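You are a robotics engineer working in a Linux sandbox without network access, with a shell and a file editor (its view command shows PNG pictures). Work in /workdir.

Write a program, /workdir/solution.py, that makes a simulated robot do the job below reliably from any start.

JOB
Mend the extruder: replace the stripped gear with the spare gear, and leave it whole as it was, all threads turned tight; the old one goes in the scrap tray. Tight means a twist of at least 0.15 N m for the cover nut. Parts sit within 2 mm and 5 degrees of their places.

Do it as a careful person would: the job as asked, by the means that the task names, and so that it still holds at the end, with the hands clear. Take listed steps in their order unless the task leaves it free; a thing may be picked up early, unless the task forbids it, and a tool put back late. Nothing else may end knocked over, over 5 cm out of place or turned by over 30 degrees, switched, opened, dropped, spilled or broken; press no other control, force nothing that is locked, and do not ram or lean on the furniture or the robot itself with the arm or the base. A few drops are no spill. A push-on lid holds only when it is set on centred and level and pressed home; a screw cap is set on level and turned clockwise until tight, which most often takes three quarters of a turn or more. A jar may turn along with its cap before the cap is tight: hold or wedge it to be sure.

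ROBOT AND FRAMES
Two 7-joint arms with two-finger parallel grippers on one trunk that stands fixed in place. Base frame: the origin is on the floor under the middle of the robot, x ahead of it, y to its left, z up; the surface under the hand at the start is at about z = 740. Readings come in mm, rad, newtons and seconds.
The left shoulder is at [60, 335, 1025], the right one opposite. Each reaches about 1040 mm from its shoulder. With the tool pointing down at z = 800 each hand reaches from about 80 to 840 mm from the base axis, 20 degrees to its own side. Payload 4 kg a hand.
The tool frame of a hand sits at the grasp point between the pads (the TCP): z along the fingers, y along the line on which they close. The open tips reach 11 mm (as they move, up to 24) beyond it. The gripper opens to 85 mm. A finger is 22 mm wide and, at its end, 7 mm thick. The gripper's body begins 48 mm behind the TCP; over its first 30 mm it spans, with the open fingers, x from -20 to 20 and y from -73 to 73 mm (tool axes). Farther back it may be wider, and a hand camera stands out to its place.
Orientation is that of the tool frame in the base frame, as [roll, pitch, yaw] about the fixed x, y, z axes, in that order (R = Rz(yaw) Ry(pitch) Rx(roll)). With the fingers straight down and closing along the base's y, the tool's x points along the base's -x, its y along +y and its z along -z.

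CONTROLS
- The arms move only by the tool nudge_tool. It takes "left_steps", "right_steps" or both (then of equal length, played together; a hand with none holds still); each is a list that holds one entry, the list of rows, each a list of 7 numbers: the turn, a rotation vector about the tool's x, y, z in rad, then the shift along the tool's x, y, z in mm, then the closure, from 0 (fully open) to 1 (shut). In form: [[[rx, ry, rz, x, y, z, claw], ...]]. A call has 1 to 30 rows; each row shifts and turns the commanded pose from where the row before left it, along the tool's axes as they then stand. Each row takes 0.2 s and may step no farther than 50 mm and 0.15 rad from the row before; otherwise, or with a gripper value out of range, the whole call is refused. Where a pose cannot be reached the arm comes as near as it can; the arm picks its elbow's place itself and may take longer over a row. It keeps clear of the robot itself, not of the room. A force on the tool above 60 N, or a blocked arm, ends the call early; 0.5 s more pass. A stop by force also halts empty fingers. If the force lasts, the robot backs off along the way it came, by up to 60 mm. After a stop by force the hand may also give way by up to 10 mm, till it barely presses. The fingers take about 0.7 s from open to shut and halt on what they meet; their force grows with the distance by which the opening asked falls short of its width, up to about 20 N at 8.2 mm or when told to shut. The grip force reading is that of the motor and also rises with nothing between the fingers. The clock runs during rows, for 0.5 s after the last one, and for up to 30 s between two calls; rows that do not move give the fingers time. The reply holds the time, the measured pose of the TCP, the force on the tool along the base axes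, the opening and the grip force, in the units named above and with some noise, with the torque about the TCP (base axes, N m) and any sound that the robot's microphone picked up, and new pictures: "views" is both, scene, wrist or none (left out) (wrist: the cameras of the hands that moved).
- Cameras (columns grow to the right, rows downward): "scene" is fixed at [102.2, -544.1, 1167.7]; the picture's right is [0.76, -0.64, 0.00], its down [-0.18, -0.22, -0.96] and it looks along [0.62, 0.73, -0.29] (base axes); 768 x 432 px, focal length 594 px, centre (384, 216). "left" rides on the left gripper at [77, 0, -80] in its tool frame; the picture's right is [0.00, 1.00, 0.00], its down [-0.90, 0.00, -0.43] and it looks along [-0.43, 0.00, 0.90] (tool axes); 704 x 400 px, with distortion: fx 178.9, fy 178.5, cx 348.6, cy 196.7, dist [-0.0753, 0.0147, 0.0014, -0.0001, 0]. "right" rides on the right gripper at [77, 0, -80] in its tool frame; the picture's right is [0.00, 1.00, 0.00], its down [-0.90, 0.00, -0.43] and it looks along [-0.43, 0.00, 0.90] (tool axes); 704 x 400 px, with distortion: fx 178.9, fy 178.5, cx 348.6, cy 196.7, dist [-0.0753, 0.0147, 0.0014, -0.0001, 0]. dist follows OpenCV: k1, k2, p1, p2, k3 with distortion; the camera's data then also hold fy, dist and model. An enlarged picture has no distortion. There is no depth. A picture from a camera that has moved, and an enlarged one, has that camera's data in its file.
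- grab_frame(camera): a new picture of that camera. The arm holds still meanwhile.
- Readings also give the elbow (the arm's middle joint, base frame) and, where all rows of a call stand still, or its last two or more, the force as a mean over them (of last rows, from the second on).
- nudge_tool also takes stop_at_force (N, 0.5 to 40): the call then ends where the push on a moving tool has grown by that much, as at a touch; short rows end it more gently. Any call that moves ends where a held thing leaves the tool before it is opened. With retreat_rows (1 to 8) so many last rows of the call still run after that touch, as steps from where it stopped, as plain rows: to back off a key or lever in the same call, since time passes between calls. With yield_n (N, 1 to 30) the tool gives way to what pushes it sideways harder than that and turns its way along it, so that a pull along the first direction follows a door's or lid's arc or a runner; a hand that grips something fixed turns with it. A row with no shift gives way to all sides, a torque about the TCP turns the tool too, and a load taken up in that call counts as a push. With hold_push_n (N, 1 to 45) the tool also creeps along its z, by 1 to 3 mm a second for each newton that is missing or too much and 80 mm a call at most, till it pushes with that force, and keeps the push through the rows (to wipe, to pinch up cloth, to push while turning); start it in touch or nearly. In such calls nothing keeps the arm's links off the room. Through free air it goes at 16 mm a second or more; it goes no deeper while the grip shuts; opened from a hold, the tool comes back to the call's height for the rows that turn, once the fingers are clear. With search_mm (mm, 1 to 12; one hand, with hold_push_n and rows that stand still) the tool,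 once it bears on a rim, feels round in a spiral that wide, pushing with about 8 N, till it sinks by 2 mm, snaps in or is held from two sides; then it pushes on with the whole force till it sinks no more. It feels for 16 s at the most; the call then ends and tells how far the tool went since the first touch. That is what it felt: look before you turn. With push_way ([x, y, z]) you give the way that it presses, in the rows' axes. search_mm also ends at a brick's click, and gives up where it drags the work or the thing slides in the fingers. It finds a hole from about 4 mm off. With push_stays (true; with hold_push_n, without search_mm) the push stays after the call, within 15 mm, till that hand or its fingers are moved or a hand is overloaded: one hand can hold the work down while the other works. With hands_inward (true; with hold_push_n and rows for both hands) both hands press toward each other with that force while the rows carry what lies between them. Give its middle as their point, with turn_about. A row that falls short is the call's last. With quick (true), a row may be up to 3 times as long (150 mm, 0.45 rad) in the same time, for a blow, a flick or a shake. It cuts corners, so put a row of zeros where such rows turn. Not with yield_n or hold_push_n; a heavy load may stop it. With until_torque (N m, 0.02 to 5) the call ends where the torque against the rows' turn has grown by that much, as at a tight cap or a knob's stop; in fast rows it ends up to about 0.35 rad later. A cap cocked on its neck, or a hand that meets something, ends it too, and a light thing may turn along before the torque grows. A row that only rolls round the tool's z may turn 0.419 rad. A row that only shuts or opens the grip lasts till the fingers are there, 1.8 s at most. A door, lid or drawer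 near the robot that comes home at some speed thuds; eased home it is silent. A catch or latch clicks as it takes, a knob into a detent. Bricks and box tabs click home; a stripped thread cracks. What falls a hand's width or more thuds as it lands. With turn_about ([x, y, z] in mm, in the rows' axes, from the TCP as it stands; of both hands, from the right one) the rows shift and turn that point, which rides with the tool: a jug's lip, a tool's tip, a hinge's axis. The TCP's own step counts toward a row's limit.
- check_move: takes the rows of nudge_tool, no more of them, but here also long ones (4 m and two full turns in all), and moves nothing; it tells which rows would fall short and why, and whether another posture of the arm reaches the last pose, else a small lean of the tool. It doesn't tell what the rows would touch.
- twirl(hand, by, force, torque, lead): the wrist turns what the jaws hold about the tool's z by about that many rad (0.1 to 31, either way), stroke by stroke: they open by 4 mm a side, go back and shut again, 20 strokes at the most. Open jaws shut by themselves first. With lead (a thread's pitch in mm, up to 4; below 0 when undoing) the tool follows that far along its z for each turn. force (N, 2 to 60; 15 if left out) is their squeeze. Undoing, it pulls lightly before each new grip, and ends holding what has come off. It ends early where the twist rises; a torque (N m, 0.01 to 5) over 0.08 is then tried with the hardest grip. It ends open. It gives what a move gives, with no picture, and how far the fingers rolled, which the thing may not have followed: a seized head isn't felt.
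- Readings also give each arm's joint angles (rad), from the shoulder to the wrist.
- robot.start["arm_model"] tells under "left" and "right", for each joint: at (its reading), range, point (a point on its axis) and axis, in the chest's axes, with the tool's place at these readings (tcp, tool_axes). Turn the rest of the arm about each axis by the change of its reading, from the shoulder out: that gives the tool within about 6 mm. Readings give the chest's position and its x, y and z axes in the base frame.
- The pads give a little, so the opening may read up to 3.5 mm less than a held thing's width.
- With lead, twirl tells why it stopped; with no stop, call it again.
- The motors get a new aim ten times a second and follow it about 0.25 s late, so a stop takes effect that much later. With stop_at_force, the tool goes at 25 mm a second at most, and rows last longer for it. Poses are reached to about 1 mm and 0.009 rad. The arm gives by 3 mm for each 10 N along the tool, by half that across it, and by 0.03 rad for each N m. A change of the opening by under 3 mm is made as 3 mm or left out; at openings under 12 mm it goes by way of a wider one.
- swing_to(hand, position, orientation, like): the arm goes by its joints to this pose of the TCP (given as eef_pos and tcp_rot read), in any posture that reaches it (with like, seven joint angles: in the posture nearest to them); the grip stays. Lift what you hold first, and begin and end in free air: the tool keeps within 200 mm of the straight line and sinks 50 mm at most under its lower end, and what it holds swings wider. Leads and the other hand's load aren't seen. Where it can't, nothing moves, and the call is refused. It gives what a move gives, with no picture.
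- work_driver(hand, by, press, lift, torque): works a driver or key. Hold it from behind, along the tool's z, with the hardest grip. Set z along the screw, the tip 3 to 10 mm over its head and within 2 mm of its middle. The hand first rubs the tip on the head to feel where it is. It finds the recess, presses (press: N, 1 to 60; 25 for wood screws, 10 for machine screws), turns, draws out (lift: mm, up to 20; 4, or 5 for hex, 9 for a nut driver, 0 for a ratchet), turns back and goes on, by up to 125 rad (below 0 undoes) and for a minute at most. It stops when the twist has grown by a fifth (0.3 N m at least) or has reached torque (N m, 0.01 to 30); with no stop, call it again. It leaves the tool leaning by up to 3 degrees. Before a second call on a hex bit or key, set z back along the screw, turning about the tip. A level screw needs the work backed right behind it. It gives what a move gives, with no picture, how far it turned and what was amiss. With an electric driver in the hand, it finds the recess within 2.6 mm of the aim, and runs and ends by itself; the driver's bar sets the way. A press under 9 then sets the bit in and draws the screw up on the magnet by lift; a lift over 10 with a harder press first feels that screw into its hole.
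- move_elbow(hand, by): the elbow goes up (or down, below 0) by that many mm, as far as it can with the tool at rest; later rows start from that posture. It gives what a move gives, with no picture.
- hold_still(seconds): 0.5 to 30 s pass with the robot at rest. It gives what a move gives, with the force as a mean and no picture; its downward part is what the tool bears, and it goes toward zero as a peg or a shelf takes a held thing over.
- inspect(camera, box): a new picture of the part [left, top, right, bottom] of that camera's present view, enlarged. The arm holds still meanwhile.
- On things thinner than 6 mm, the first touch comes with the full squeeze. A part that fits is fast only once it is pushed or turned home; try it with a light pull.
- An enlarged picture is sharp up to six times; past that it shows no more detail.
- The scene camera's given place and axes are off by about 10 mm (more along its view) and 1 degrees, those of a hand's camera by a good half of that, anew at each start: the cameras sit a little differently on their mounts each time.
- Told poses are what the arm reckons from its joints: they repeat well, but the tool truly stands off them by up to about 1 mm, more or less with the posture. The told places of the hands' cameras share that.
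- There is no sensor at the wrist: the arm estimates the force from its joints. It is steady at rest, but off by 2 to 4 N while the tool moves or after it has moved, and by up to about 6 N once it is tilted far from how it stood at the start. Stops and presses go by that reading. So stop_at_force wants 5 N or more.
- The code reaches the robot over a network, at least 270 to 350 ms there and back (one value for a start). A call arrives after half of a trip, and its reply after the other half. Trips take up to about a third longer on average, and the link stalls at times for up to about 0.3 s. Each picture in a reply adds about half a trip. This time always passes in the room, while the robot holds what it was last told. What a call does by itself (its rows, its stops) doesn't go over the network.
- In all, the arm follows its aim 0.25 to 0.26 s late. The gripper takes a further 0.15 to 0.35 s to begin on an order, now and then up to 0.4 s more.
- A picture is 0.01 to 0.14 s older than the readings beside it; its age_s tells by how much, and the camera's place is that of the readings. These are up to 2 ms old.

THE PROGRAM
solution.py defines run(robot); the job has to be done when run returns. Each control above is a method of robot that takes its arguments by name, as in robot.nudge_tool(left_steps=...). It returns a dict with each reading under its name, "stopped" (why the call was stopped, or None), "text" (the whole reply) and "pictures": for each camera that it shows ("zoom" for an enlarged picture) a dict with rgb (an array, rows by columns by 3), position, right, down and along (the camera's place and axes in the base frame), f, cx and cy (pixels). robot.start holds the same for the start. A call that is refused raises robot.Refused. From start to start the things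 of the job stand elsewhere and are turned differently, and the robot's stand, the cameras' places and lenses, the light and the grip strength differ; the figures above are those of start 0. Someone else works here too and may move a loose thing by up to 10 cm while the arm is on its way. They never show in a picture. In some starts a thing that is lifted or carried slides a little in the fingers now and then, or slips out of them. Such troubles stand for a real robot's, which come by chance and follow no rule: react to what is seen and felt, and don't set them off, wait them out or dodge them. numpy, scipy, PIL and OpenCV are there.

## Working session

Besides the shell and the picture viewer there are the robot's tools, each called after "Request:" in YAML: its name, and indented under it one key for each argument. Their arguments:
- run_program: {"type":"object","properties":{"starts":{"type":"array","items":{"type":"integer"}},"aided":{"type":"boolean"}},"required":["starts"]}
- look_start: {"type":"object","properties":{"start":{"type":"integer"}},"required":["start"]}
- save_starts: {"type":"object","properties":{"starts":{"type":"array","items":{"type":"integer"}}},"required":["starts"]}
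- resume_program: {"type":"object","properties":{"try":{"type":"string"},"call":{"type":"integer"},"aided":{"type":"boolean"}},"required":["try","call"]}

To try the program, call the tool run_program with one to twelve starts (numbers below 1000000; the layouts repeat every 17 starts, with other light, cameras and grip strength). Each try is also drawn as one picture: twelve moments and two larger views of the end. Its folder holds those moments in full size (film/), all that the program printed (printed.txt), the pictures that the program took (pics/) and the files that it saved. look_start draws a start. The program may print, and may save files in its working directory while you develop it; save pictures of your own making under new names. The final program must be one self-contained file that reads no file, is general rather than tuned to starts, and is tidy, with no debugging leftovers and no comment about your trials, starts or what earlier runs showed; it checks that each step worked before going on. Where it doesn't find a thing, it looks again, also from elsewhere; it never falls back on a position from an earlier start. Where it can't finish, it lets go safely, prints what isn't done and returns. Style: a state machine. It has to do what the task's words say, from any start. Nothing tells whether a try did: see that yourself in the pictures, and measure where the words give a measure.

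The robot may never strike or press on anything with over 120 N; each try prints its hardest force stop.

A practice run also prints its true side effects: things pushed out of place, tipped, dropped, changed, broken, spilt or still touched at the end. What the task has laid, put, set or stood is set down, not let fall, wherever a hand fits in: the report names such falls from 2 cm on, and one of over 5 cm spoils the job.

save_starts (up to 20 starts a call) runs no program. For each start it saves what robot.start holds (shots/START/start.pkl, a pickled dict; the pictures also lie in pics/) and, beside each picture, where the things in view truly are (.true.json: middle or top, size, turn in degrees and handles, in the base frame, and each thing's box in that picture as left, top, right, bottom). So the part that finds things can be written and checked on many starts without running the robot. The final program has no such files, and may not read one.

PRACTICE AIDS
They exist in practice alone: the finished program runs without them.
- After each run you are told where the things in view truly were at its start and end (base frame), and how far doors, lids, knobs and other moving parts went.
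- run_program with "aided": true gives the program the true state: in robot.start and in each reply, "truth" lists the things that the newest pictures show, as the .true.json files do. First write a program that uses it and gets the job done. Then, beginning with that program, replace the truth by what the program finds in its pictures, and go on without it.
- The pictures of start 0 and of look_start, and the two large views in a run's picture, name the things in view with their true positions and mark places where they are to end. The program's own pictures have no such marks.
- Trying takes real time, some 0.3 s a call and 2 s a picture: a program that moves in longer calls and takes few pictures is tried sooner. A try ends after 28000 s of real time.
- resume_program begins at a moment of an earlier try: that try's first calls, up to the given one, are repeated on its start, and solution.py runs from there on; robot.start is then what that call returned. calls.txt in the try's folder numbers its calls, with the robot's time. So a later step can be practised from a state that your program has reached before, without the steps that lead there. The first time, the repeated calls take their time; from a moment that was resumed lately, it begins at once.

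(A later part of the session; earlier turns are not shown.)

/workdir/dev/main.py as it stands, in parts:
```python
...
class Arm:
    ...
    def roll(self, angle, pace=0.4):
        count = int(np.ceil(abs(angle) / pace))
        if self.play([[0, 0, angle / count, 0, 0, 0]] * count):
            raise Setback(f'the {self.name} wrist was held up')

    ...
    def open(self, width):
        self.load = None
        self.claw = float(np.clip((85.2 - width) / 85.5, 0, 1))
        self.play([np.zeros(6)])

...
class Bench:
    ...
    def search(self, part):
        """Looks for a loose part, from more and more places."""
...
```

```bash
cd /workdir/dev; cat > margins.py <<'EOF'
import re,sys,numpy as np,collections
Q=collections.defaultdict(list); grips=[]; strokes=[]; tz=[]; hts=[]
for f in sys.argv[1:]:
    t=open(f).read(); n=f.split('/')[-2][4:]
    L=t.split('\n')
    for i,l in enumerate(L):
        m=re.search(r'FIT (\w+) ([a-z ]+) q([\d.]+)',l)
        if m and m[1] in('measure','see_nut','steady','measure_extruder') and not any('SETBACK' in x for x in L[i:i+3]): Q[m[1],m[2]].append((float(m[3]),n))
    r=re.findall(r'tighten>roll.*Tz ([-\d.]+) w ([\d.]+) ([\d.]+)',t)
    grips.append((min(float(x[2]) for x in r),n)); strokes.append((len(r),n))
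    for blk in t.split('=== STATE screw_on')[1:]:
        r=re.findall(r'tighten>roll.*Tz ([-\d.]+)',blk); h=re.findall(r'NUT height ([-\d.]+)',blk)
        if r: tz.append((round(abs(np.mean([float(x) for x in r[-2:]])),2),n)); hts.append((float(h[-1]),n))
for k,v in Q.items(): print(k,len(v),sorted(v)[:6])
print('grip',sorted(grips)[:6]); print('strokes',sorted(strokes)[-5:]); print('tz',sorted(tz)[:8],np.median([x[0] for x in tz])); print('heights',sorted(hts)[-4:],sorted(hts)[:2])
EOF
python margins.py ../runs/04[5-8]*/log.txt; grep -l "crack" ../runs/04[5-8]*/log.txt; grep -h -o "sound[^|]*\|heard[^|]*" ../runs/04[5-8]*/log.txt | sort | uniq -c | head
```

```text
('measure', 'extruder') 96 [(0.74, 'start87'), (0.78, 'start89'), (0.79, 'start64'), (0.88, 'start104'), (0.88, 'start95'), (0.89, 'start68')]
('measure_extruder', 'extruder') 96 [(0.72, 'start84'), (0.72, 'start88'), (0.73, 'start101'), (0.76, 'start102'), (0.76, 'start74'), (0.77, 'start73')]
('measure_extruder', 'cover') 192 [(0.28, 'start88'), (0.29, 'start105'), (0.29, 'start71'), (0.29, 'start80'), (0.29, 'start89'), (0.29, 'start97')]
('measure', 'spare gear') 263 [(0.04, 'start108'), (0.04, 'start81'), (0.05, 'start92'), (0.05, 'start96'), (0.06, 'start108'), (0.06, 'start74')]
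('measure', 'scrap tray') 96 [(0.84, 'start105'), (0.88, 'start64'), (0.9, 'start104'), (0.9, 'start98'), (0.91, 'start71'), (0.91, 'start87')]
('measure', 'cover nut') 486 [(0.8, 'start72'), (0.8, 'start72'), (0.8, 'start89'), (0.81, 'start106'), (0.81, 'start108'), (0.81, 'start84')]
('steady', 'cover nut') 192 [(0.45, 'start83'), (0.5, 'start111'), (0.51, 'start105'), (0.52, 'start103'), (0.52, 'start111'), (0.52, 'start83')]
('measure', 'cover') 394 [(0.52, 'start96'), (0.52, 'start96'), (0.53, 'start78'), (0.55, 'start78'), (0.55, 'start96'), (0.56, 'start109')]
('measure', 'stripped gear') 139 [(0.63, 'start81'), (0.64, 'start106'), (0.64, 'start64'), (0.66, 'start98'), (0.68, 'start78'), (0.68, 'start81')]
('steady', 'stripped gear') 48 [(0.31, 'start64'), (0.33, 'start89'), (0.35, 'start106'), (0.37, 'start81'), (0.39, 'start98'), (0.43, 'start70')]
('steady', 'spare gear') 48 [(0.66, 'start105'), (0.67, 'start71'), (0.67, 'start89'), (0.69, 'start72'), (0.69, 'start81'), (0.7, 'start103')]
('steady', 'cover') 98 [(0.67, 'start92'), (0.69, 'start102'), (0.69, 'start92'), (0.71, 'start109'), (0.71, 'start109'), (0.71, 'start65')]
('see_nut', 'cover nut') 734 [(0.69, 'start110'), (0.69, 'start76'), (0.69, 'start84'), (0.7, 'start74'), (0.7, 'start75'), (0.7, 'start84')]
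grip [(20.3, 'start70'), (20.6, 'start110'), (22.2, 'start100'), (22.3, 'start96'), (22.4, 'start87'), (22.4, 'start99')]
strokes [(6, 'start97'), (6, 'start98'), (7, 'start68'), (7, 'start85'), (8, 'start75')]
tz [(np.float64(0.0), 'start73'), (np.float64(0.01), 'start108'), (np.float64(0.01), 'start109'), (np.float64(0.01), 'start86'), (np.float64(0.01), 'start97'), (np.float64(0.02), 'start72'), (np.float64(0.02), 'start89'), (np.float64(0.02), 'start95')] 0.15
heights [(0.3, 'start82'), (0.3, 'start86'), (0.6, 'start72'), (0.8, 'start82')] [(-1.1, 'start87'), (-0.9, 'start78')]
      2 heard: thud 
```

```bash
cd /workdir && wc -l dev/main.py solution.py && (python3 -m pyflakes dev/main.py || echo no pyflakes) && sed -n 1,420p dev/main.py
```

```text
  1616 dev/main.py
  1761 solution.py
  3377 total
no pyflakes
"""Mend the extruder: swap the stripped gear for the spare and close it up again.

Lengths are in mm and angles in rad; a pose is a 4 x 4 matrix.  Parts are found by
their colour in wide views and then measured by fitting their outlines to enlarged
pictures of the hand cameras, which are first calibrated on the hands' own fingers.
"""
from contextlib import suppress
from functools import lru_cache
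from itertools import chain, combinations, islice, permutations, product

import cv2
import numpy as np
from numpy import pi
from numpy.linalg import inv, norm
from scipy.ndimage import median_filter
from scipy.spatial.transform import Rotation

X, Y, Z = np.eye(3)

TABLE_Z = 740.0       # first guess; the extruder's measured height replaces it
HEADROOM = 120        # what is this high over the table clears the extruder
REACH = 724           # from the shoulder to the wrist
WRIST = 309           # from the wrist to the tool's centre
PAD_DEPTH = 18        # from the tool's centre to the part of the pads that grips
CAMERA = (77, 0, -80)     # in the tool's frame
TILTS = (-0.55, 0.85)     # how far the hand can tilt near the table
POSTURE = (-0.2, 0.1, -0.3, 1.84, 0.03, 1.2, 2.52)    # the joints at rest, all far from their ends
PITCH = 0.8           # of the studs' thread
THREAD = 4.8          # how far a nut runs down until it sits
RIB = pi / 6          # from one rib of a nut to the next
EMPTY = 1             # shut fingers that are nearer than this hold nothing
SLIM = 9              # no part is thinner than this where it can be held well
FIRM = 17             # N; pads that squeeze a nut this hard slip only above 0.15 N m
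DRAG = 8              # N; the push with which the fingertips draw the cover along
TRIES = 8             # setbacks in a row at which the job is given up


class Setback(Exception):
    """A step did not work out; the state that it belongs to may be tried again."""


# ------------------------------------------------------------------ poses

def frame(position=(0, 0, 0), turn=(0, 0, 0)):
    """The pose at a position, turned by a rotation vector or matrix."""
    turn = np.asarray(turn, float)
    pose = np.eye(4)
    pose[:3, :3] = turn if turn.ndim == 2 else Rotation.from_rotvec(turn).as_matrix()
    pose[:3, 3] = position
    return pose


def apply(pose, points):
    return np.asarray(points, float) @ pose[:3, :3].T + pose[:3, 3]


def spin(angle):
    return frame(turn=Z * angle)


def aligned(axis, position=(0, 0, 0)):
    """A pose whose z lies along an axis."""
    return frame(position, Rotation.align_vectors([axis / norm(axis)], [Z])[0].as_matrix())


def raised(pose, height):
    return frame(Z * height) @ pose


def wrapped(angle):
    return (angle + pi) % (2 * pi) - pi


def yaw_of(pose):
    return np.arctan2(-pose[0, 1], pose[1, 1])


def lean_of(pose):
    return np.arccos(min(1.0, abs(pose[2, 2])))


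def upright(pose, z):
    return frame([*pose[:2, 3], z], Z * yaw_of(pose))


def gap(first, second):
    """The level distance between two poses."""
    return norm(first[:2, 3] - second[:2, 3])


def off_way(point, start, end):
    """The level distance of a point from a straight way; for arrays of either, many distances."""
    way, offset = (end - start)[..., :2], (point - start)[..., :2]
    share = (offset * way).sum(-1, keepdims=True) / ((way * way).sum(-1, keepdims=True) + 1e-9)
    return norm(offset - share.clip(0, 1) * way, axis=-1)


def pointing_down(position, yaw=0.0, tilt=0.0):
    """A tool pose; at yaw 0 the camera is on the robot's side and a tilt below 0 lowers it."""
    return frame(position, Z * yaw) @ np.diag([-1.0, 1, -1, 1]) @ frame(turn=Y * tilt)


def spans(x=0, y=0, z=0, roll=0, pitch=0, yaw=0):
    """How far a pose may be off along and about its own axes, as one twist for each way."""
    twists = np.diag([x, y, z, roll, pitch, yaw]).astype(float)
    return twists[twists.any(axis=1)]


def turned(twists, pose):
    """Twists as they read in the frame in which their own has a pose."""
    return twists @ np.kron(np.eye(2), pose[:3, :3].T)


def twisted(pose, twists, points):
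    """Where a body's points lie after each of many twists of its pose."""
    turns = pose[:3, :3] @ Rotation.from_rotvec(twists[:, 3:]).as_matrix()
    return points @ turns.transpose(0, 2, 1) + apply(pose, twists[:, :3])[:, None]


# ------------------------------------------------------------------ shapes
# An outline has one row for each edge point: its place, the edge's direction, and
# 1 or -1 if the tint is stronger or weaker on its left, or 0 if either may be so.
# A box is a pair of opposite corners.

def edge(corners, sign, spacing=np.inf, closed=False):
    corners = np.asarray(corners, float)
    rows = []
    for start, end in zip(corners if closed else corners[:-1], np.roll(corners, -1, 0)):
        length = norm(end - start)
        count = max(1, int(length / spacing))
        rows += [[*(start + (end - start) * (i + 0.5) / count), *((end - start) / length), sign]
                 for i in range(count)]
    return np.array(rows)


def circle(radius, z, count, x=0.0):
    angles = np.arange(count) * 2 * pi / count
    return np.column_stack([x + radius * np.cos(angles), radius * np.sin(angles), np.full(count, z)])


def oblong(length, width, z):
    return np.array([[1, 1, 1], [-1, 1, 1], [-1, -1, 1], [1, -1, 1]]) * [length / 2, width / 2, z]


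def silhouette(points, eye, spacing):
    """The outline of a convex body."""
    ahead = (points.mean(0) - eye) / norm(points.mean(0) - eye)
    rays = (points - eye) @ aligned(ahead)[:3, :3]
    hull = cv2.convexHull(np.float32(1000 * rays[:, :2] / rays[:, 2:]), None, True, False)
    return edge(points[hull.ravel()], 1, spacing, closed=True)


def fingertip(width):
    """How far the fingers reach beyond the tool's centre at an opening."""
    return np.sqrt(57.15 ** 2 - (width / 2 - 5.8) ** 2) - 33.55


def pad_outline(width):
    tip, y = fingertip(width), width / 2
    base = tip - 37.5
    lines = [((11, y + 1.6, base + 1), (11, y + 1.6, tip - 6), -1, 1.5),
             ((11, y + 6.6, base + 1), (11, y + 6.6, tip - 15), 1, 1.5),
             ((11, y + 2.1, base), (11, y + 6.1, base), 1, 0.7),
             ((10.1, y + 0.5, tip - 2.05), (10.1, y + 6.1, tip - 2.05), 0, 0.7),
             ((5, y, tip), (-5, y, tip), -1, 1.5),
             ((-11, y, tip - 6), (-11, y, base + 8), -1, 1.5)]
    return np.vstack([edge(np.array([start, end]) * [1, side, 1], sign * side, spacing)
                      for start, end, sign, spacing in lines for side in (1, -1)])


def hand_boxes(width):
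    """Pads, fingers, links and palm in the tool's frame."""
    tip, y = fingertip(width), width / 2
    half = np.array([*([(-x, y + 0.5, tip - 38), (x, y + 6.6, tip + 5 - x)] for x in (5, 8, 11)),
                     [(-7, y + 6.6, tip - 45), (7, y + 14, tip - 7)],
                     [(-21, y - 2, tip - 65), (21, y + 12, tip - 47)],
                     [(-14, y + 6, -78), (14, min(y + 38, 73), tip - 41)],
                     [(-21, 0, -78), (21, y + 12, -48)]])
    return np.sort(np.vstack([half, half * [1, -1, 1]]), axis=1)


@lru_cache(None)
def hand_cloud(width):
    """Points all over the hand, its wrist and its camera."""
    boxes = [*hand_boxes(width), [(-58, -45, -130), (45, 45, -78)], [(45, -24, -130), (108, 24, -70)]]
    axes = [[np.linspace(low, high, 2 + int((high - low) / 9)) for low, high in zip(*box)] for box in boxes]
    wrist = [circle(60, z, 16) for z in range(-370, -130, 30)]
    return np.vstack([*wrist, *(np.stack(np.meshgrid(*box), -1).reshape(-1, 3) for box in axes)])


def level_tilt(held):
    """The tilt of the hand at which the part that it holds stands upright."""
    return np.arctan2(held[0, 2], -held[2, 2])


def screened(eye, points, pose, boxes):
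    """Which points lie behind one of the boxes at a pose, as seen from the eye."""
    eye, points = apply(inv(pose), eye), apply(inv(pose), points)
    hits = (np.asarray(boxes, float)[:, :, None] - eye) / (points - eye + 1e-9)
    enter, leave = hits.min(1).max(-1), hits.max(1).min(-1)
    return ((enter < leave) & (enter > 0) & (enter < 1)).any(0)


# The extruder's frame lies on the table under the cover, with x along the row of
# studs and the gear's seat on its negative side.
STUDS = (-45, 45)
SEAT = -10
EXTRUDER_BOXES = np.array([
    [(-82, -14, 0), (82, 14, 6)],         # feet
    [(-60, -43, 0), (60, 43, 3)],         # base
    [(-57, -33, 0), (57, 33, 57)],        # body and plate
    [(-72, -28, 0), (-57, -12, 56)],      # filament coupling
    [(-12, -38, 0), (41, -27, 80)],       # idler lever
    [(11, -9, 0), (29, 9, 69)],           # pinion
    *([(x - r, -r, 0), (x + r, r, top)] for x in STUDS for r, top in ((7.5, 80), (2.5, 102)))], float)


class Part:
    """A thing of the job: how it looks, how it is held, and where it is."""
    period = pi / 6      # a turn about its axis that changes nothing
    symmetry = 0.0       # a turn after which it looks the same from afar; 0 if it is round
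    ways = (0.0,)        # turns of the grip about its axis that differ
    tilts = (0.0,)       # of the hand about the line on which it closes
    shifts = (0,)        # of the grip from its middle
    swing = TILTS        # how far the hand may tilt to right it
    fit_yaw = 0.0        # how far a fit has to search in yaw
    play = 0.0           # the same when it is held or at home
    sway = 0.15          # how far it may swing between the pads
    drift = 0.5          # how far it may shift before the pads have closed
    plumb = 0.2          # the lean up to which it counts as upright
    steep = 0.25         # the lean from which on it counts as fallen over
    thread = 0.0         # how far over its home it may be and yet be seated

    def __init__(self, name, home=None):
        self.name = name
        self.home = home      # in the extruder's frame
        self.pose = None      # in the base frame, as last seen
        self.held = None      # in the tool's frame
        self.lost = True      # it has to be looked for
        self.seated = False   # it is at home
        self.done = False

    def grip(self, way, tilt, shift=0):
        """The pose of the part in the tool's frame when it is held well."""
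        height = self.grip_z + 6 * abs(np.sin(tilt))
        return inv(pointing_down((shift, 0, height), way, tilt) @ frame(-Z * PAD_DEPTH))

    def bottom(self, pose):
        """The height of its lowest point at a pose."""
        return apply(pose, self.body)[:, 2].min()

    @property
    def radius(self):
        return norm(self.footprint[:, :2], axis=1).max()

    @property
    def patches(self):
        """The areas whose colour gives it away from afar."""
        return [self.footprint]

    @property
    def fallen(self):
        return self.pose is not None and self.pose[2, 2] < np.cos(self.steep)


class Nut(Part):
    """Its frame lies in the middle of the knurled head."""
    tint = (0.5, 0.5, -1.0)
    footprint = circle(11, 0, 24)
    boxes = np.array([[(-11, -11, -9.5), (11, 11, 4.6)]])
    stand, thread = 9.5, THREAD
    tilts = (0.0, -0.2, -0.35, 0.2, 0.35)
    width, opening, grip_z = 22, 38, -1.5
    sway = 0.02
    drum = np.vstack([circle(11.17, z, 48) for z in (4.55, -4.55)])
    body = np.vstack([drum, circle(7, -9.5, 24)])
    waist = 0.0

    @classmethod
    def outline(cls, eye):
        rows = [silhouette(cls.body, eye, 1.3)]
        if eye[2] > 0.2 * norm(eye):
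            rows.append(edge(circle(3, 4.5, 16), -1, closed=True))
        elif eye[2] < -0.2 * norm(eye):
            rows += [edge(circle(7, -9.5, 24), 0, closed=True), edge(circle(3, -9.5, 12), 0, closed=True)]
        return np.vstack(rows)

    @staticmethod
    def likeness(red, green, blue):
        return (np.minimum(0.9 * red, green) - blue) / (red + 0.1) * 2 - 0.2


class Gear(Part):
    footprint = circle(23, 0, 36)
    boxes = np.array([[(-24, -24, -10), (24, 24, -1)], [(-7, -7, -19), (7, 7, 19)]])
    stand = 19
    period, fit_yaw, play = pi / 15, pi / 28, pi / 28
    tilts = (0.0, -0.12, -0.24, -0.36, -0.5, 0.12, 0.24, 0.36, 0.5)
    grip_z, drift, steep = 5.5, 4, 0.55
    drum = np.vstack([circle(22.7, z, 36) for z in (-1.25, -10)])
    body = np.vstack([drum, circle(2.5, 19, 6), circle(3, -19, 6)])
    waist = -5.6

    @property
    def width(self):
        """It is held by its hub, or by its rim if it has fallen over."""
        return 46.5 if self.fallen else 14

    @property
    def opening(self):
        return 66 if self.fallen else 28

    @staticmethod
    @lru_cache(None)
    def face(upper):
        flanks = np.array([[(21.1, -1.6, 0), (23.65, -0.6, 0)], [(23.65, 0.6, 0), (21.1, 1.6, 0)]])
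        flanks[..., 2] = -1.25 if upper else -10
        rows = [edge(apply(spin(k * pi / 15), flank), 1 if upper else -1, 0.8) for k in range(30) for flank in flanks]
        rings = ((6.9, 11.6, 40), (2.25, 20, 16)) if upper else ((3.2, -19.5, 32),)
        return np.vstack([*rows, *(edge(circle(*ring), 0, closed=True) for ring in rings)])

    def outline(self, eye):
        return self.face(eye[2] > self.waist)


class SpareGear(Gear):
    tint = (0.5, 0.4, 0.1)

    @staticmethod
    def likeness(red, green, blue):
        return np.minimum(5 * (green - 0.98), 2 - abs(red / (blue + 0.01) - 1.17) / 0.06)


class OldGear(Gear):
    tint = (0.1, 0.9, -1.0)

    @staticmethod
    def likeness(red, green, blue):
        shares = np.array([green, blue]) / (red + 0.01)
        return 1.5 - np.hypot((shares[0] - 0.68) / 0.12, (shares[1] - 0.42) / 0.2)


class Cover(Part):
    tint = (0.4, 0.4, 0.2)
    footprint = oblong(112, 32, 0)
    boxes = np.array([[(-56, -16, -5), (56, 16, 5)]])
    body = np.array(list(product(np.linspace(-56, 56, 9), (-16, 16), (-5, 5))))
    holes = ((STUDS[0], 3), (SEAT, 3.5), (STUDS[1], 3))
    patches = [circle(1.5, 0, 8, x) for x, _ in holes]
    stand = 5
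    period, symmetry, fit_yaw, play = 2 * pi, 2 * pi, 0.15, 0.02
    ways, tilts, shifts = (0.0, pi), (0.0, -0.2, 0.2), (0, -25, 25)
    swing, plumb, steep = (-0.55, 1.3), 0.06, 2.5
    width, opening, grip_z = 32, 41, 1.5

    @classmethod
    def outline(cls, eye):
        half = cls.boxes[0, 1]
        facing = np.sign(eye) * (abs(eye) - half > 0.15 * norm(eye))
        rows = [edge([(middle - along) * half, (middle + along) * half], 0, 3)
                for middle in np.array(list(product((-1, 0, 1), repeat=3))) for along in [middle == 0]
                if along.sum() == 1 and (middle * facing > 0).any()]
        if abs(eye[2]) > 0.5 * norm(eye):
            rows += [edge(circle(r, 5 * facing[2], 30, x), -facing[2], closed=True) for x, r in cls.holes]
            if eye[2] > 0:
                rows.append(edge(circle(6.5, 5, 48, SEAT), 1, closed=True))
        return np.vstack(rows)

    @staticmethod
    def shows_bearing(view, pose):
        """Tells whether the ring round the middle hole is there, as it is on the upper face alone."""
        rings = np.array([apply(pose, circle(radius, 5, 48, SEAT)) for radius in (5.2, 7.8)])
        inner, outer = sample(view.rgb.mean(2), view.pixels(rings))
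        return view.shows(rings).all() and abs(np.median(inner / (outer + 1e-6)) - 1) > 0.045

    @staticmethod
    def likeness(red, green, blue):
        """It has the table's colour, but its holes are dots that are darker than all round them."""
        round_about = cv2.erode(green, np.pad(np.zeros((5, 5), np.uint8), 1, constant_values=1))
        return cv2.dilate(2.3 - 2.5 * green / (round_about + 0.02), np.ones((3, 3)))


class CoverEdge(Part):
    """The narrow face of the cover when it stands on edge: a light bar between two shadows."""
    footprint = oblong(112, 10, 0)
    patches = [oblong(30, 8, 0) + X * x for x in (-38, 0, 38)]
    symmetry = pi

    @staticmethod
    def likeness(red, green, blue):
        return 8 * cv2.morphologyEx(np.min([red, green, blue], 0), cv2.MORPH_TOPHAT, np.ones((9, 9)))


class Tray(Part):
    """Its frame lies in the middle of the rim."""
    tint = (1.0, -0.5, -0.5)
    footprint = oblong(100, 100, 0)
    boxes = np.array([[(-50, -50, -18), (50, 50, -14)],
                      *([(x, -50, -18), (x + 5, 50, 0)] for x in (-50, 45)),
                      *([(-50, y, -18), (50, y + 5, 0)] for y in (-50, 45))])
    stand = 18
    symmetry, fit_yaw = pi / 2, 0.15
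    floor = -14

    @staticmethod
    def outline(eye):
        rim, foot = oblong(100, 100, -1), oblong(98, 98, -16)
        sides = []
        for k in range(4):
            near = np.cross(rim[(k + 1) % 4] - rim[k], Z) @ (eye - rim[k]) > 0.07 * 100 * eye[2]
            start, end = (foot if near else rim)[[k, (k + 1) % 4]]
            sides.append(edge([0.85 * start + 0.15 * end, 0.15 * start + 0.85 * end], 1, 2))
        return np.vstack(sides)

    @staticmethod
    def likeness(red, green, blue):
        return (red - 1.8 * np.maximum(green, blue)) / (red + 0.1) * 4
class NutPair(Part):
python3.13: No module named pyflakes
```

```bash
cd /workdir && sed -n 420,860p dev/main.py
```

```text
class NutPair(Part):
    """Both nuts on their studs: the mark by which the extruder is found."""
    tint = Nut.tint
    footprint = oblong(112, 22, 0)
    fit_yaw = 0.15

    @staticmethod
    def outline(eye):
        return np.vstack([silhouette(Nut.drum + X * x, eye, 1.3) for x in STUDS])


# ------------------------------------------------------------------ pictures

def sample(image, pixels):
    pixels = pixels.astype(np.float32)
    return cv2.remap(image, pixels[..., 0], pixels[..., 1], cv2.INTER_LINEAR)


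class View:
    """An enlarged picture of a hand camera, with the hand as it stood."""

    def __init__(self, picture, tool, mount, width):
        self.rgb = np.asarray(picture['rgb'], np.float32)
        self.focal = picture['f']
        self.centre = np.array([picture['cx'], picture['cy']])
        self.tool, self.camera, self.width = tool, tool @ mount, width
        self.screens = [(tool, hand_boxes(width))]
        self._slopes = {}

    def pixels(self, points):
        local = apply(inv(self.camera), points)
        return local[..., :2] / np.maximum(local[..., 2:], 1) * self.focal + self.centre

    def shows(self, points):
        pixels = self.pixels(points)
        seen = ((pixels > 3) & (pixels < np.array(self.rgb.shape[1::-1]) - 4)).all(-1)
        for pose, boxes in self.screens:
            seen[seen] = ~screened(self.camera[:3, 3], points[seen], pose, boxes)
        return seen

    def contrast(self, tint, blur, pixels, normals, signs):
        """The step of a tint across edges, in units of what grain and shading may cause."""
        if (tint, blur) not in self._slopes:
            image = cv2.GaussianBlur(self.rgb @ np.float32(tint), (0, 0), blur)
            slopes = np.dstack([cv2.Sobel(image, -1, 1, 0), cv2.Sobel(image, -1, 0, 1)]) * (blur + 0.6) / 3.2
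            noise = 2 * np.median(norm(slopes, axis=2)) + 0.04 * np.median(self.rgb)
            self._slopes[tint, blur] = slopes / noise
        steps = (sample(self._slopes[tint, blur], pixels) * normals).sum(-1)
        return np.where(signs == 0, abs(steps), steps * signs)

    def bare_table(self, points):
        """Which of these points on the table lie in its largest stretch without an edge."""
        image = np.log(cv2.GaussianBlur(self.rgb, (0, 0), 1.3) + 10)
        slopes = np.hypot(cv2.Sobel(image, -1, 1, 0), cv2.Sobel(image, -1, 0, 1)).mean(-1) / 8
        calm = np.uint8(slopes < max(0.008, 3.5 * np.percentile(slopes, 35)))
        labels = cv2.connectedComponents(cv2.erode(calm, np.ones((3, 3))), connectivity=4)[1]
        pixels = self.pixels(points).astype(np.float32)
        labels = cv2.remap(np.float32(labels), pixels[..., 0], pixels[..., 1], cv2.INTER_NEAREST).astype(int)
        labels *= self.shows(points)
        return labels == 1 + np.bincount(labels.ravel(), minlength=2)[1:].argmax()


class Fit:
    """Fits an outline to pictures: a random search within the leeway, then least squares."""

    def __init__(self, views, outline, tint, guess, leeway, search=1):
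        self.views, self.outline, self.tint, self.guess, self.leeway = views, outline, tint, guess, leeway
        self.amounts = np.zeros(len(leeway))
        self.quality = self.score = 0.0
        if search:
            self._search(search)
        for reach in (4, 3, 2.5, 2, 2, 2):
            self._refine(reach)

    @property
    def pose(self):
        twist = self.amounts @ self.leeway
        return self.guess @ frame(twist[:3], twist[3:])

    def _edges(self):
        """For each view the edge points that it shows, with their pixels, rates and normals."""
        pose = self.pose
        nudged = np.vstack([self.amounts, self.amounts + 0.01 * np.eye(len(self.amounts))])
        for view in self.views:
            whole = self.outline(apply(inv(pose), view.camera[:3, 3]), view)
            rows = whole[view.shows(apply(pose, whole[:, :3]))]
            if len(rows) > 0.25 * len(whole):
                pixels = view.pixels(twisted(self.guess, nudged @ self.leeway, rows[:, :3]))
                along = view.pixels(apply(pose, rows[:, :3] + 0.1 * rows[:, 3:6])) - pixels[0]
                normals = along[:, ::-1] * [1, -1] / (norm(along, axis=1, keepdims=True) + 1e-9)
                yield view, rows, pixels[0], 100 * (pixels[1:] - pixels[0]), normals

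    def _search(self, coarseness):
        random = np.random.default_rng(0)
        tries = random.uniform(-1, 1, (4000, len(self.amounts)))
        for blur in np.array([4, 2.5, 1.5]) * coarseness:
            scores, pace = np.zeros(len(tries)), np.full(len(self.amounts), 1e-6)
            for view, rows, _, rates, normals in self._edges():
                some = slice(None, None, 1 + len(rows) // 250)
                pixels = view.pixels(twisted(self.guess, tries @ self.leeway, rows[some, :3]))
                steps = view.contrast(self.tint, blur, pixels, normals[some], rows[some, 6])
                scores += (steps / (1 + abs(steps))).mean(1)
                pace = np.maximum(pace, norm(rates, axis=2).mean(1))
            best = tries[np.argsort(-scores)[:25]]
            self.amounts, self.score = best[0], scores.max() / len(self.views)
            tries = np.repeat(best, 60, 0)
            tries = (tries + random.normal(size=tries.shape) * np.minimum(blur / pace, 0.4)).clip(-1.1, 1.1)
            tries[::60] = best

    def _refine(self, reach):
        offsets = np.arange(-reach - 0.5, reach + 0.6, 0.5)
        found = []
        for view, rows, pixels, rates, normals in self._edges():
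            steps = view.contrast(self.tint, 1, pixels + offsets[:, None, None] * normals, normals, rows[:, 6])
            top = steps.argmax(0)
            inner = top.clip(1, len(offsets) - 2)
            before, peak, after = (steps[inner + k, np.arange(len(top))] for k in (-1, 0, 1))
            misses = offsets[inner] + 0.25 * (top == inner) * (before - after) / (before - 2 * peak + after - 1e-6)
            weights = (top == inner) * peak.clip(0) ** 2 / (1 + peak ** 2)
            found.append(np.column_stack([misses, weights, (rates * normals).sum(-1).T]))
        if not found:
            self.quality = 0.0
            return
        found = np.vstack(found)
        misses, weights, rates = found[:, 0], found[:, 1], found[:, 2:]
        step = np.zeros(len(self.amounts))
        for _ in range(4):
            pull = rates.T * weights / (1 + (2.5 * (misses - rates @ step) / reach) ** 2)
            step = np.linalg.solve(pull @ rates + 4 * np.eye(len(step)), pull @ misses - 4 * self.amounts)
        self.amounts = self.amounts + step
        self.quality = float(np.mean((weights > 0.3) / (1 + ((misses - rates @ step) / 1.5) ** 2)))


def fit_part(views, part, guess, leeway):
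    """The better of two fits of a part: one from a search and one straight from the guess."""
    fits = [Fit(views, lambda eye, view: part.outline(eye), part.tint, guess, leeway, search) for search in (1, 0)]
    return max(fits, key=lambda fit: fit.quality)


def fit_freely(view, part, guess, across, along, tilt, yaw=0):
    """Fits a part with a leeway across and along the line of sight, and in its attitude."""
    sight = aligned(guess[:3, 3] - view.camera[:3, 3])
    leeway = [turned(spans(across, across, along), inv(guess) @ sight), spans(0, 0, 0, tilt, tilt, part.play + yaw)]
    return fit_part([view], part, guess, np.vstack(leeway))


def fit_anyhow(view, part, point, depth):
    """The likeliest ways in which a nut or gear may lie near the line of sight to a point."""
    sight = aligned(view.camera[:3, 3] - point, point)
    drums, fits = [], []
    for slant, count in ((0, 1), (0.45, 5), (0.9, 9), (1.35, 11)):
        for heading in np.arange(count) * 2 * pi / count:
            guess = sight @ spin(heading) @ frame(turn=Y * slant) @ frame(-Z * part.waist)
            leeway = np.vstack([turned(spans(11, 11, depth), inv(guess) @ sight), spans(roll=0.3, pitch=0.3)])
            drums.append(Fit([view], lambda eye, _: silhouette(part.drum, eye, 3), part.tint, guess, leeway, 2))
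    for drum in sorted(drums, key=lambda fit: -fit.score):
        if len(fits) < 6 and all(abs(drum.pose[:3, 2] @ fit.guess[:3, 2]) < 0.97 for fit in fits):
            for guess in (drum.pose, drum.pose @ frame(2 * Z * part.waist, X * pi)):
                fits.append(fit_freely(view, part, guess, 1.5, 12, 0.15))
    return fits


def rib_phase(view, pose):
    """Where a nut's ribs stand, from the ripple of its far rim; one rib to the next counts as a full turn."""
    eye = apply(inv(pose), view.camera[:3, 3])
    angles = np.arctan2(-eye[1], -eye[0]) + np.linspace(-2.5, 2.5, 100) * RIB
    radii = np.linspace(10, 12.4, 25)
    points = np.dstack([np.outer(radii, np.cos(angles)), np.outer(radii, np.sin(angles)), np.full((25, 100), 4.5)])
    tints = sample(cv2.GaussianBlur(view.rgb @ np.float32(Nut.tint), (0, 0), 0.8), view.pixels(apply(pose, points)))
    drops = (tints[:-1] - tints[1:]).clip(0) ** 3 + 1e-6
    rim = radii[:-1] @ drops / drops.sum(0)
    weights = np.minimum(1, drops.sum(0) / np.percentile(drops.sum(0), 75))
    ripple = (rim - median_filter(rim, 21, mode='reflect')).clip(-0.15, 0.15)
    return np.angle(weights * ripple @ np.exp(2j * pi * angles / RIB))


class Plan:
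    """A map of the table in front of the robot."""
    CELL = 2.0
    CORNER = np.array([220.0, -520.0])
    SHAPE = (380, 520)

    def __init__(self):
        self.bare = np.zeros(self.SHAPE, bool)
        self.backdrop = np.zeros(self.SHAPE)      # how high things may stand

    def points(self, z):
        cells = np.moveaxis(np.indices(self.SHAPE), 0, -1)
        return np.dstack([self.CORNER + self.CELL * cells, np.full(self.SHAPE, z)])

    def at(self, image, points):
        cells = np.rint((points[..., :2] - self.CORNER) / self.CELL).astype(int).clip(0, np.array(self.SHAPE) - 1)
        return image[cells[..., 0], cells[..., 1]]

    def distances(self, pose):
        return norm((self.points(0) - pose[:3, 3])[..., :2], axis=2)

    def depth(self, mask):
        """How far each cell lies inside a mask."""
        return cv2.distanceTransform(np.uint8(mask), cv2.DIST_L2, 5) * self.CELL

    def chart(self, view, table_z):
        """Enters where a view shows bare table, taking no heed of specks and thin lines."""
        points = self.points(table_z)
        bare = self.depth(self.depth(~view.bare_table(points)) < 5) >= 5
        self.bare = np.where(self.depth(view.shows(points)) > 8, bare, self.bare)
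        self.bare[[0, -1]] = self.bare[:, [0, -1]] = False

    def admit(self, part):
        """Where a part lies on the table, nothing else does, and the backdrop begins no nearer."""
        beyond = self.distances(part.pose) - part.footprint[:, 1].max()
        self.bare |= beyond < 12
        self.backdrop = np.minimum(self.backdrop, 2 * beyond.clip(0))

    def find_backdrop(self, front):
        """Wide stretches at the back that are not bare hold things that lean away, like the leaflets."""
        wide = self.depth(self.depth(~self.bare) < 100) < 100
        self.backdrop = 2 * self.depth(wide) * (self.points(0)[..., 0] > front)

    def match(self, image, patch):
        """For each cell, by how much an image is stronger on a patch than round about it."""
        size = int(abs(patch).max() / self.CELL) + 8
        shape = np.zeros((2 * size + 1, 2 * size + 1), np.uint8)
        cv2.fillPoly(shape, [np.int32(np.rint(patch[:, 1::-1] / self.CELL + size))], 1)
        distance = self.depth(shape == 0)
        rim = (distance > 4) & (distance < 12)
        return cv2.filter2D(np.float32(image), -1, shape / shape.sum() - rim / rim.sum())

    def spots(self, view, part, table_z, height):
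        """Poses at a height over the table at which a view seems to show a part, the likeliest first."""
        points = self.points(table_z + height)
        bare = view.bare_table(points)
        if not bare.any():
            return []
        colours = sample(view.rgb, view.pixels(points))
        colours /= np.median(colours[bare], 0)
        like = part.likeness(*np.moveaxis(colours, -1, 0)).clip(0, 1) * view.shows(points)
        yaws = np.arange(0, part.symmetry, 0.05) if part.symmetry else [0.0]
        scores = [np.min([self.match(like, apply(spin(yaw), patch)) for patch in part.patches], 0) for yaw in yaws]
        best, poses = np.max(scores, 0) * (self.backdrop < 50), []
        while best.max() > 0.2 and len(poses) < 5:
            cell = np.unravel_index(best.argmax(), self.SHAPE)
            poses.append(frame(points[cell], Z * yaws[np.argmax(scores, 0)[cell]]))
            best[norm(points - points[cell], axis=2) < 1.5 * part.radius] = 0
        return poses


# ------------------------------------------------------------------ the robot

class Link:
    """The robot's controls and its newest readings."""

    def __init__(self, robot):
        self.robot = robot
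        self.readings = robot.start

    def call(self, control, **arguments):
        try:
            reply = getattr(self.robot, control)(**arguments)
        except self.robot.Refused as refusal:
            raise Setback(f'{control} was refused: {refusal}') from refusal
        if 'left_eef_pos' in reply:
            self.readings = reply
        return reply


class Arm:
    """One arm with its hand and camera.  Each move is reckoned from the measured pose."""

    def __init__(self, link, name):
        self.link, self.name = link, name
        self.side = 1 if name == 'left' else -1
        self.shoulder = np.array([60, 335 * self.side, 1025])
        self.rest = np.array([390, 300 * self.side, 1020])
        self.claw = 0.0
        self.load = None        # the part in the fingers
        self.cramped = False    # it has fallen short of a pose since it last rested
        self.site = None        # the extruder's pose as this arm sees it
        self.lens = link.readings['pictures'][name]
        axes = np.column_stack([self.lens[axis] for axis in ('right', 'down', 'along')])
        self.mount = inv(self.pose) @ frame(self.lens['position'], Rotation.from_matrix(axes).as_matrix())

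    def reading(self, name):
        return self.link.readings[f'{self.name}_{name}']

    @property
    def pose(self):
        return frame(self.reading('eef_pos'), Rotation.from_euler('xyz', self.reading('tcp_rot')).as_matrix())

    def stretch(self, tool):
        return norm(apply(tool, -Z * WRIST) - self.shoulder)

    def intrudes(self, points, margin=0):
        """Which points are too near to where the other hand rests."""
        return norm(points[..., :2] - self.rest[:2] * [1, -1], axis=-1) < 230 + margin

    def slant(self, tool):
        """How far the hand leans out from the shoulder, and how far to the side."""
        out = (tool[:3, 3] - self.shoulder) * [1, 1, 0]
        return -tool[:3, 2] @ out / norm(out), abs(tool[:3, 2] @ np.cross(Z, out)) / norm(out)

    def winding(self, tool):
        """The yaw of a pose, counted from the near end of the wrist's range toward the far one."""
        return (self.side * yaw_of(tool) + 0.6) % (2 * pi) - 0.6

    def play(self, rows, **options):
        """Plays rows of turn and shift; tells why they were stopped, if they were."""
        rows = [[*map(float, row), self.claw] for row in rows]
        for first in range(0, len(rows), 30):
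            reply = self.link.call('nudge_tool', **{f'{self.name}_steps': [rows[first:first + 30]]}, **options)
            self.check_load(reply['stopped'])
            if reply['stopped']:
                return reply['stopped']
        return None

    def check_load(self, stopped=None):
        part = self.load
        if part and (self.reading('width') < EMPTY or 'left the tool' in (stopped or '')):
            part.pose, part.lost, self.load = self.pose @ part.held, True, None
            raise Setback(f'the {part.name} slipped out of the fingers')

    def rows_to(self, target, step):
        change = inv(self.pose) @ target
        turn = Rotation.from_matrix(change[:3, :3]).as_rotvec()
        count = int(max(1, np.ceil(norm(change[:3, 3]) / step), np.ceil(norm(turn) / 0.14)))
        return [[*(turn / count), *apply(frame(turn=-turn * k / count), change[:3, 3] / count)]
                for k in range(count)]

    def move(self, target, step=35, slack=np.inf):
        """A straight move through free air that has to end within a slack of its target."""
        stopped = self.play(self.rows_to(target, step))
        if stopped:
            raise Setback(f'the {self.name} arm was held up: {stopped}')
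        miss = norm((self.pose - target)[:3, 3])
        self.cramped |= miss > 4
        if miss > slack:
            raise Setback(f'the {self.name} arm falls short')

    def unwind(self, rest):
        """Swings the joints to their usual posture at the pose of rest, if they stand otherwise."""
        self.cramped = False
        if abs(np.subtract(self.reading('joint angles'), POSTURE)).max() > 0.5:
            with suppress(Setback):
                self.link.call('swing_to', hand=self.name, position=rest[:3, 3].tolist(), like=list(POSTURE),
                               orientation=Rotation.from_matrix(rest[:3, :3]).as_euler('xyz').tolist())
            self.check_load()

    def feel(self, target, force=6):
        """A slow straight move that ends at a touch; tells whether it did."""
        return self.play(self.rows_to(target, 3), stop_at_force=force) is not None

    def roll(self, angle, pace=0.4):
        count = int(np.ceil(abs(angle) / pace))
        if self.play([[0, 0, angle / count, 0, 0, 0]] * count):
            raise Setback(f'the {self.name} wrist was held up')

    def wind_to(self, winding, slack=0.01):
        """Rolls the wrist the way that its last joint allows, unless it is near enough."""
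        guess = 2.45 - self.reading('joint angles')[6]
        angle = winding - guess - wrapped(self.winding(self.pose) - guess)
        if abs(angle) > slack:
            if lean_of(self.pose) > 0.55:
                self.move(pointing_down(self.rest, yaw_of(self.pose)))
            self.roll(-self.side * angle)

    def open(self, width):
        self.load = None
        self.claw = float(np.clip((85.2 - width) / 85.5, 0, 1))
        self.play([np.zeros(6)])

    def shut(self):
        self.claw = 1.0
        self.play([np.zeros(6)])

    def twirl(self, angle, **options):
        """Turns a nut; tells how far the fingers rolled and why they stopped."""
        reply = self.link.call('twirl', hand=self.name, by=float(angle), **options)
        gripping = self.reading('gripper_force') > 4
        self.claw = 1.0 if gripping else float(np.clip((85.2 - self.reading('width')) / 85.5, 0, 1))
        return reply['fingers rolled'], reply['stopped'] or ''

    def look(self, point=None, radius=0):
        """An enlarged picture of a ball round a point, or else a wide one."""
        self.link.call('hold_still', seconds=0.5)
        self.check_load()
        size = np.array(self.lens['rgb'].shape[1::-1])
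        middle, half = size * [0.5, 0.34], size * 0.34
        if point is not None:
            local = apply(inv(self.pose @ self.mount), point)
            ray = local[:2] / max(local[2], 1)
            bend = np.polyval([*self.lens['dist'][1::-1], 1], min(ray @ ray, 2))
            half = size / size[1] * np.clip(self.lens['f'] * radius / max(local[2], 1), 34, size[1] / 2 - 1)
            middle = (ray * bend * self.lens['f'] + [self.lens['cx'], self.lens['cy']]).clip(half, size - half)
        box = [int(value) for value in (*(middle - half), *(middle + half))]
        reply = self.link.call('inspect', camera=self.name, box=box)
        return View(reply['pictures']['zoom'], self.pose, self.mount, self.reading('width'))

    def calibrate(self):
        """Finds where the camera truly sits from pictures of the pads at two openings."""
        views = []
        for width, radius in ((86, 44), (25, 27)):
            self.open(width)
            view = self.look(apply(self.pose, Z * (fingertip(width) - 20)), radius)
            view.camera, view.screens = self.mount, []
            views.append(view)
        ahead = self.mount[:3, 3] / norm(self.mount[:3, 3])
        leeway = np.vstack([[*(30 * ahead), 0, 0, 0], [*(20 * np.cross(ahead, Y)), 0, 0, 0],
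                            spans(y=14, roll=0.03, pitch=0.03, yaw=0.03)])

        def fit_pads(guess, search):
            return Fit(views, lambda eye, view: pad_outline(view.width), (1 / 3,) * 3, guess, leeway, search)

        fit = fit_pads(np.eye(4), True)
        for view in views[::-1]:
            fits = {}
            for view.width in view.width + np.linspace(-0.5, 0.5, 11):
                fits[view.width] = fit_pads(fit.pose, False)
            view.width, fit = max(fits.items(), key=lambda item: item[1].quality)
        if fit.quality < 0.7:
            raise Setback(f'the {self.name} camera does not show its fingers clearly')
        self.mount = inv(fit.pose) @ self.mount


# ------------------------------------------------------------------ the job

class Bench:
    """Knows where things are, and finds, fetches and places them."""

    def __init__(self, robot):
        self.link = Link(robot)
        self.arms = [Arm(self.link, name) for name in ('left', 'right')]
        self.active = None
        self.plan = Plan()
        self.site = None
        self.table_z = TABLE_Z
        self.nuts = [Nut('cover nut', frame((x, 0, 99.5))) for x in STUDS]
        self.cover = Cover('cover', frame((0, 0, 85)))
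        self.old = OldGear('stripped gear', frame((SEAT, 0, 68)))
        self.spare = SpareGear('spare gear', self.old.home)
        self.tray = Tray('scrap tray')
        self.parts = [self.cover, *self.nuts, self.old, self.spare, self.tray]
```

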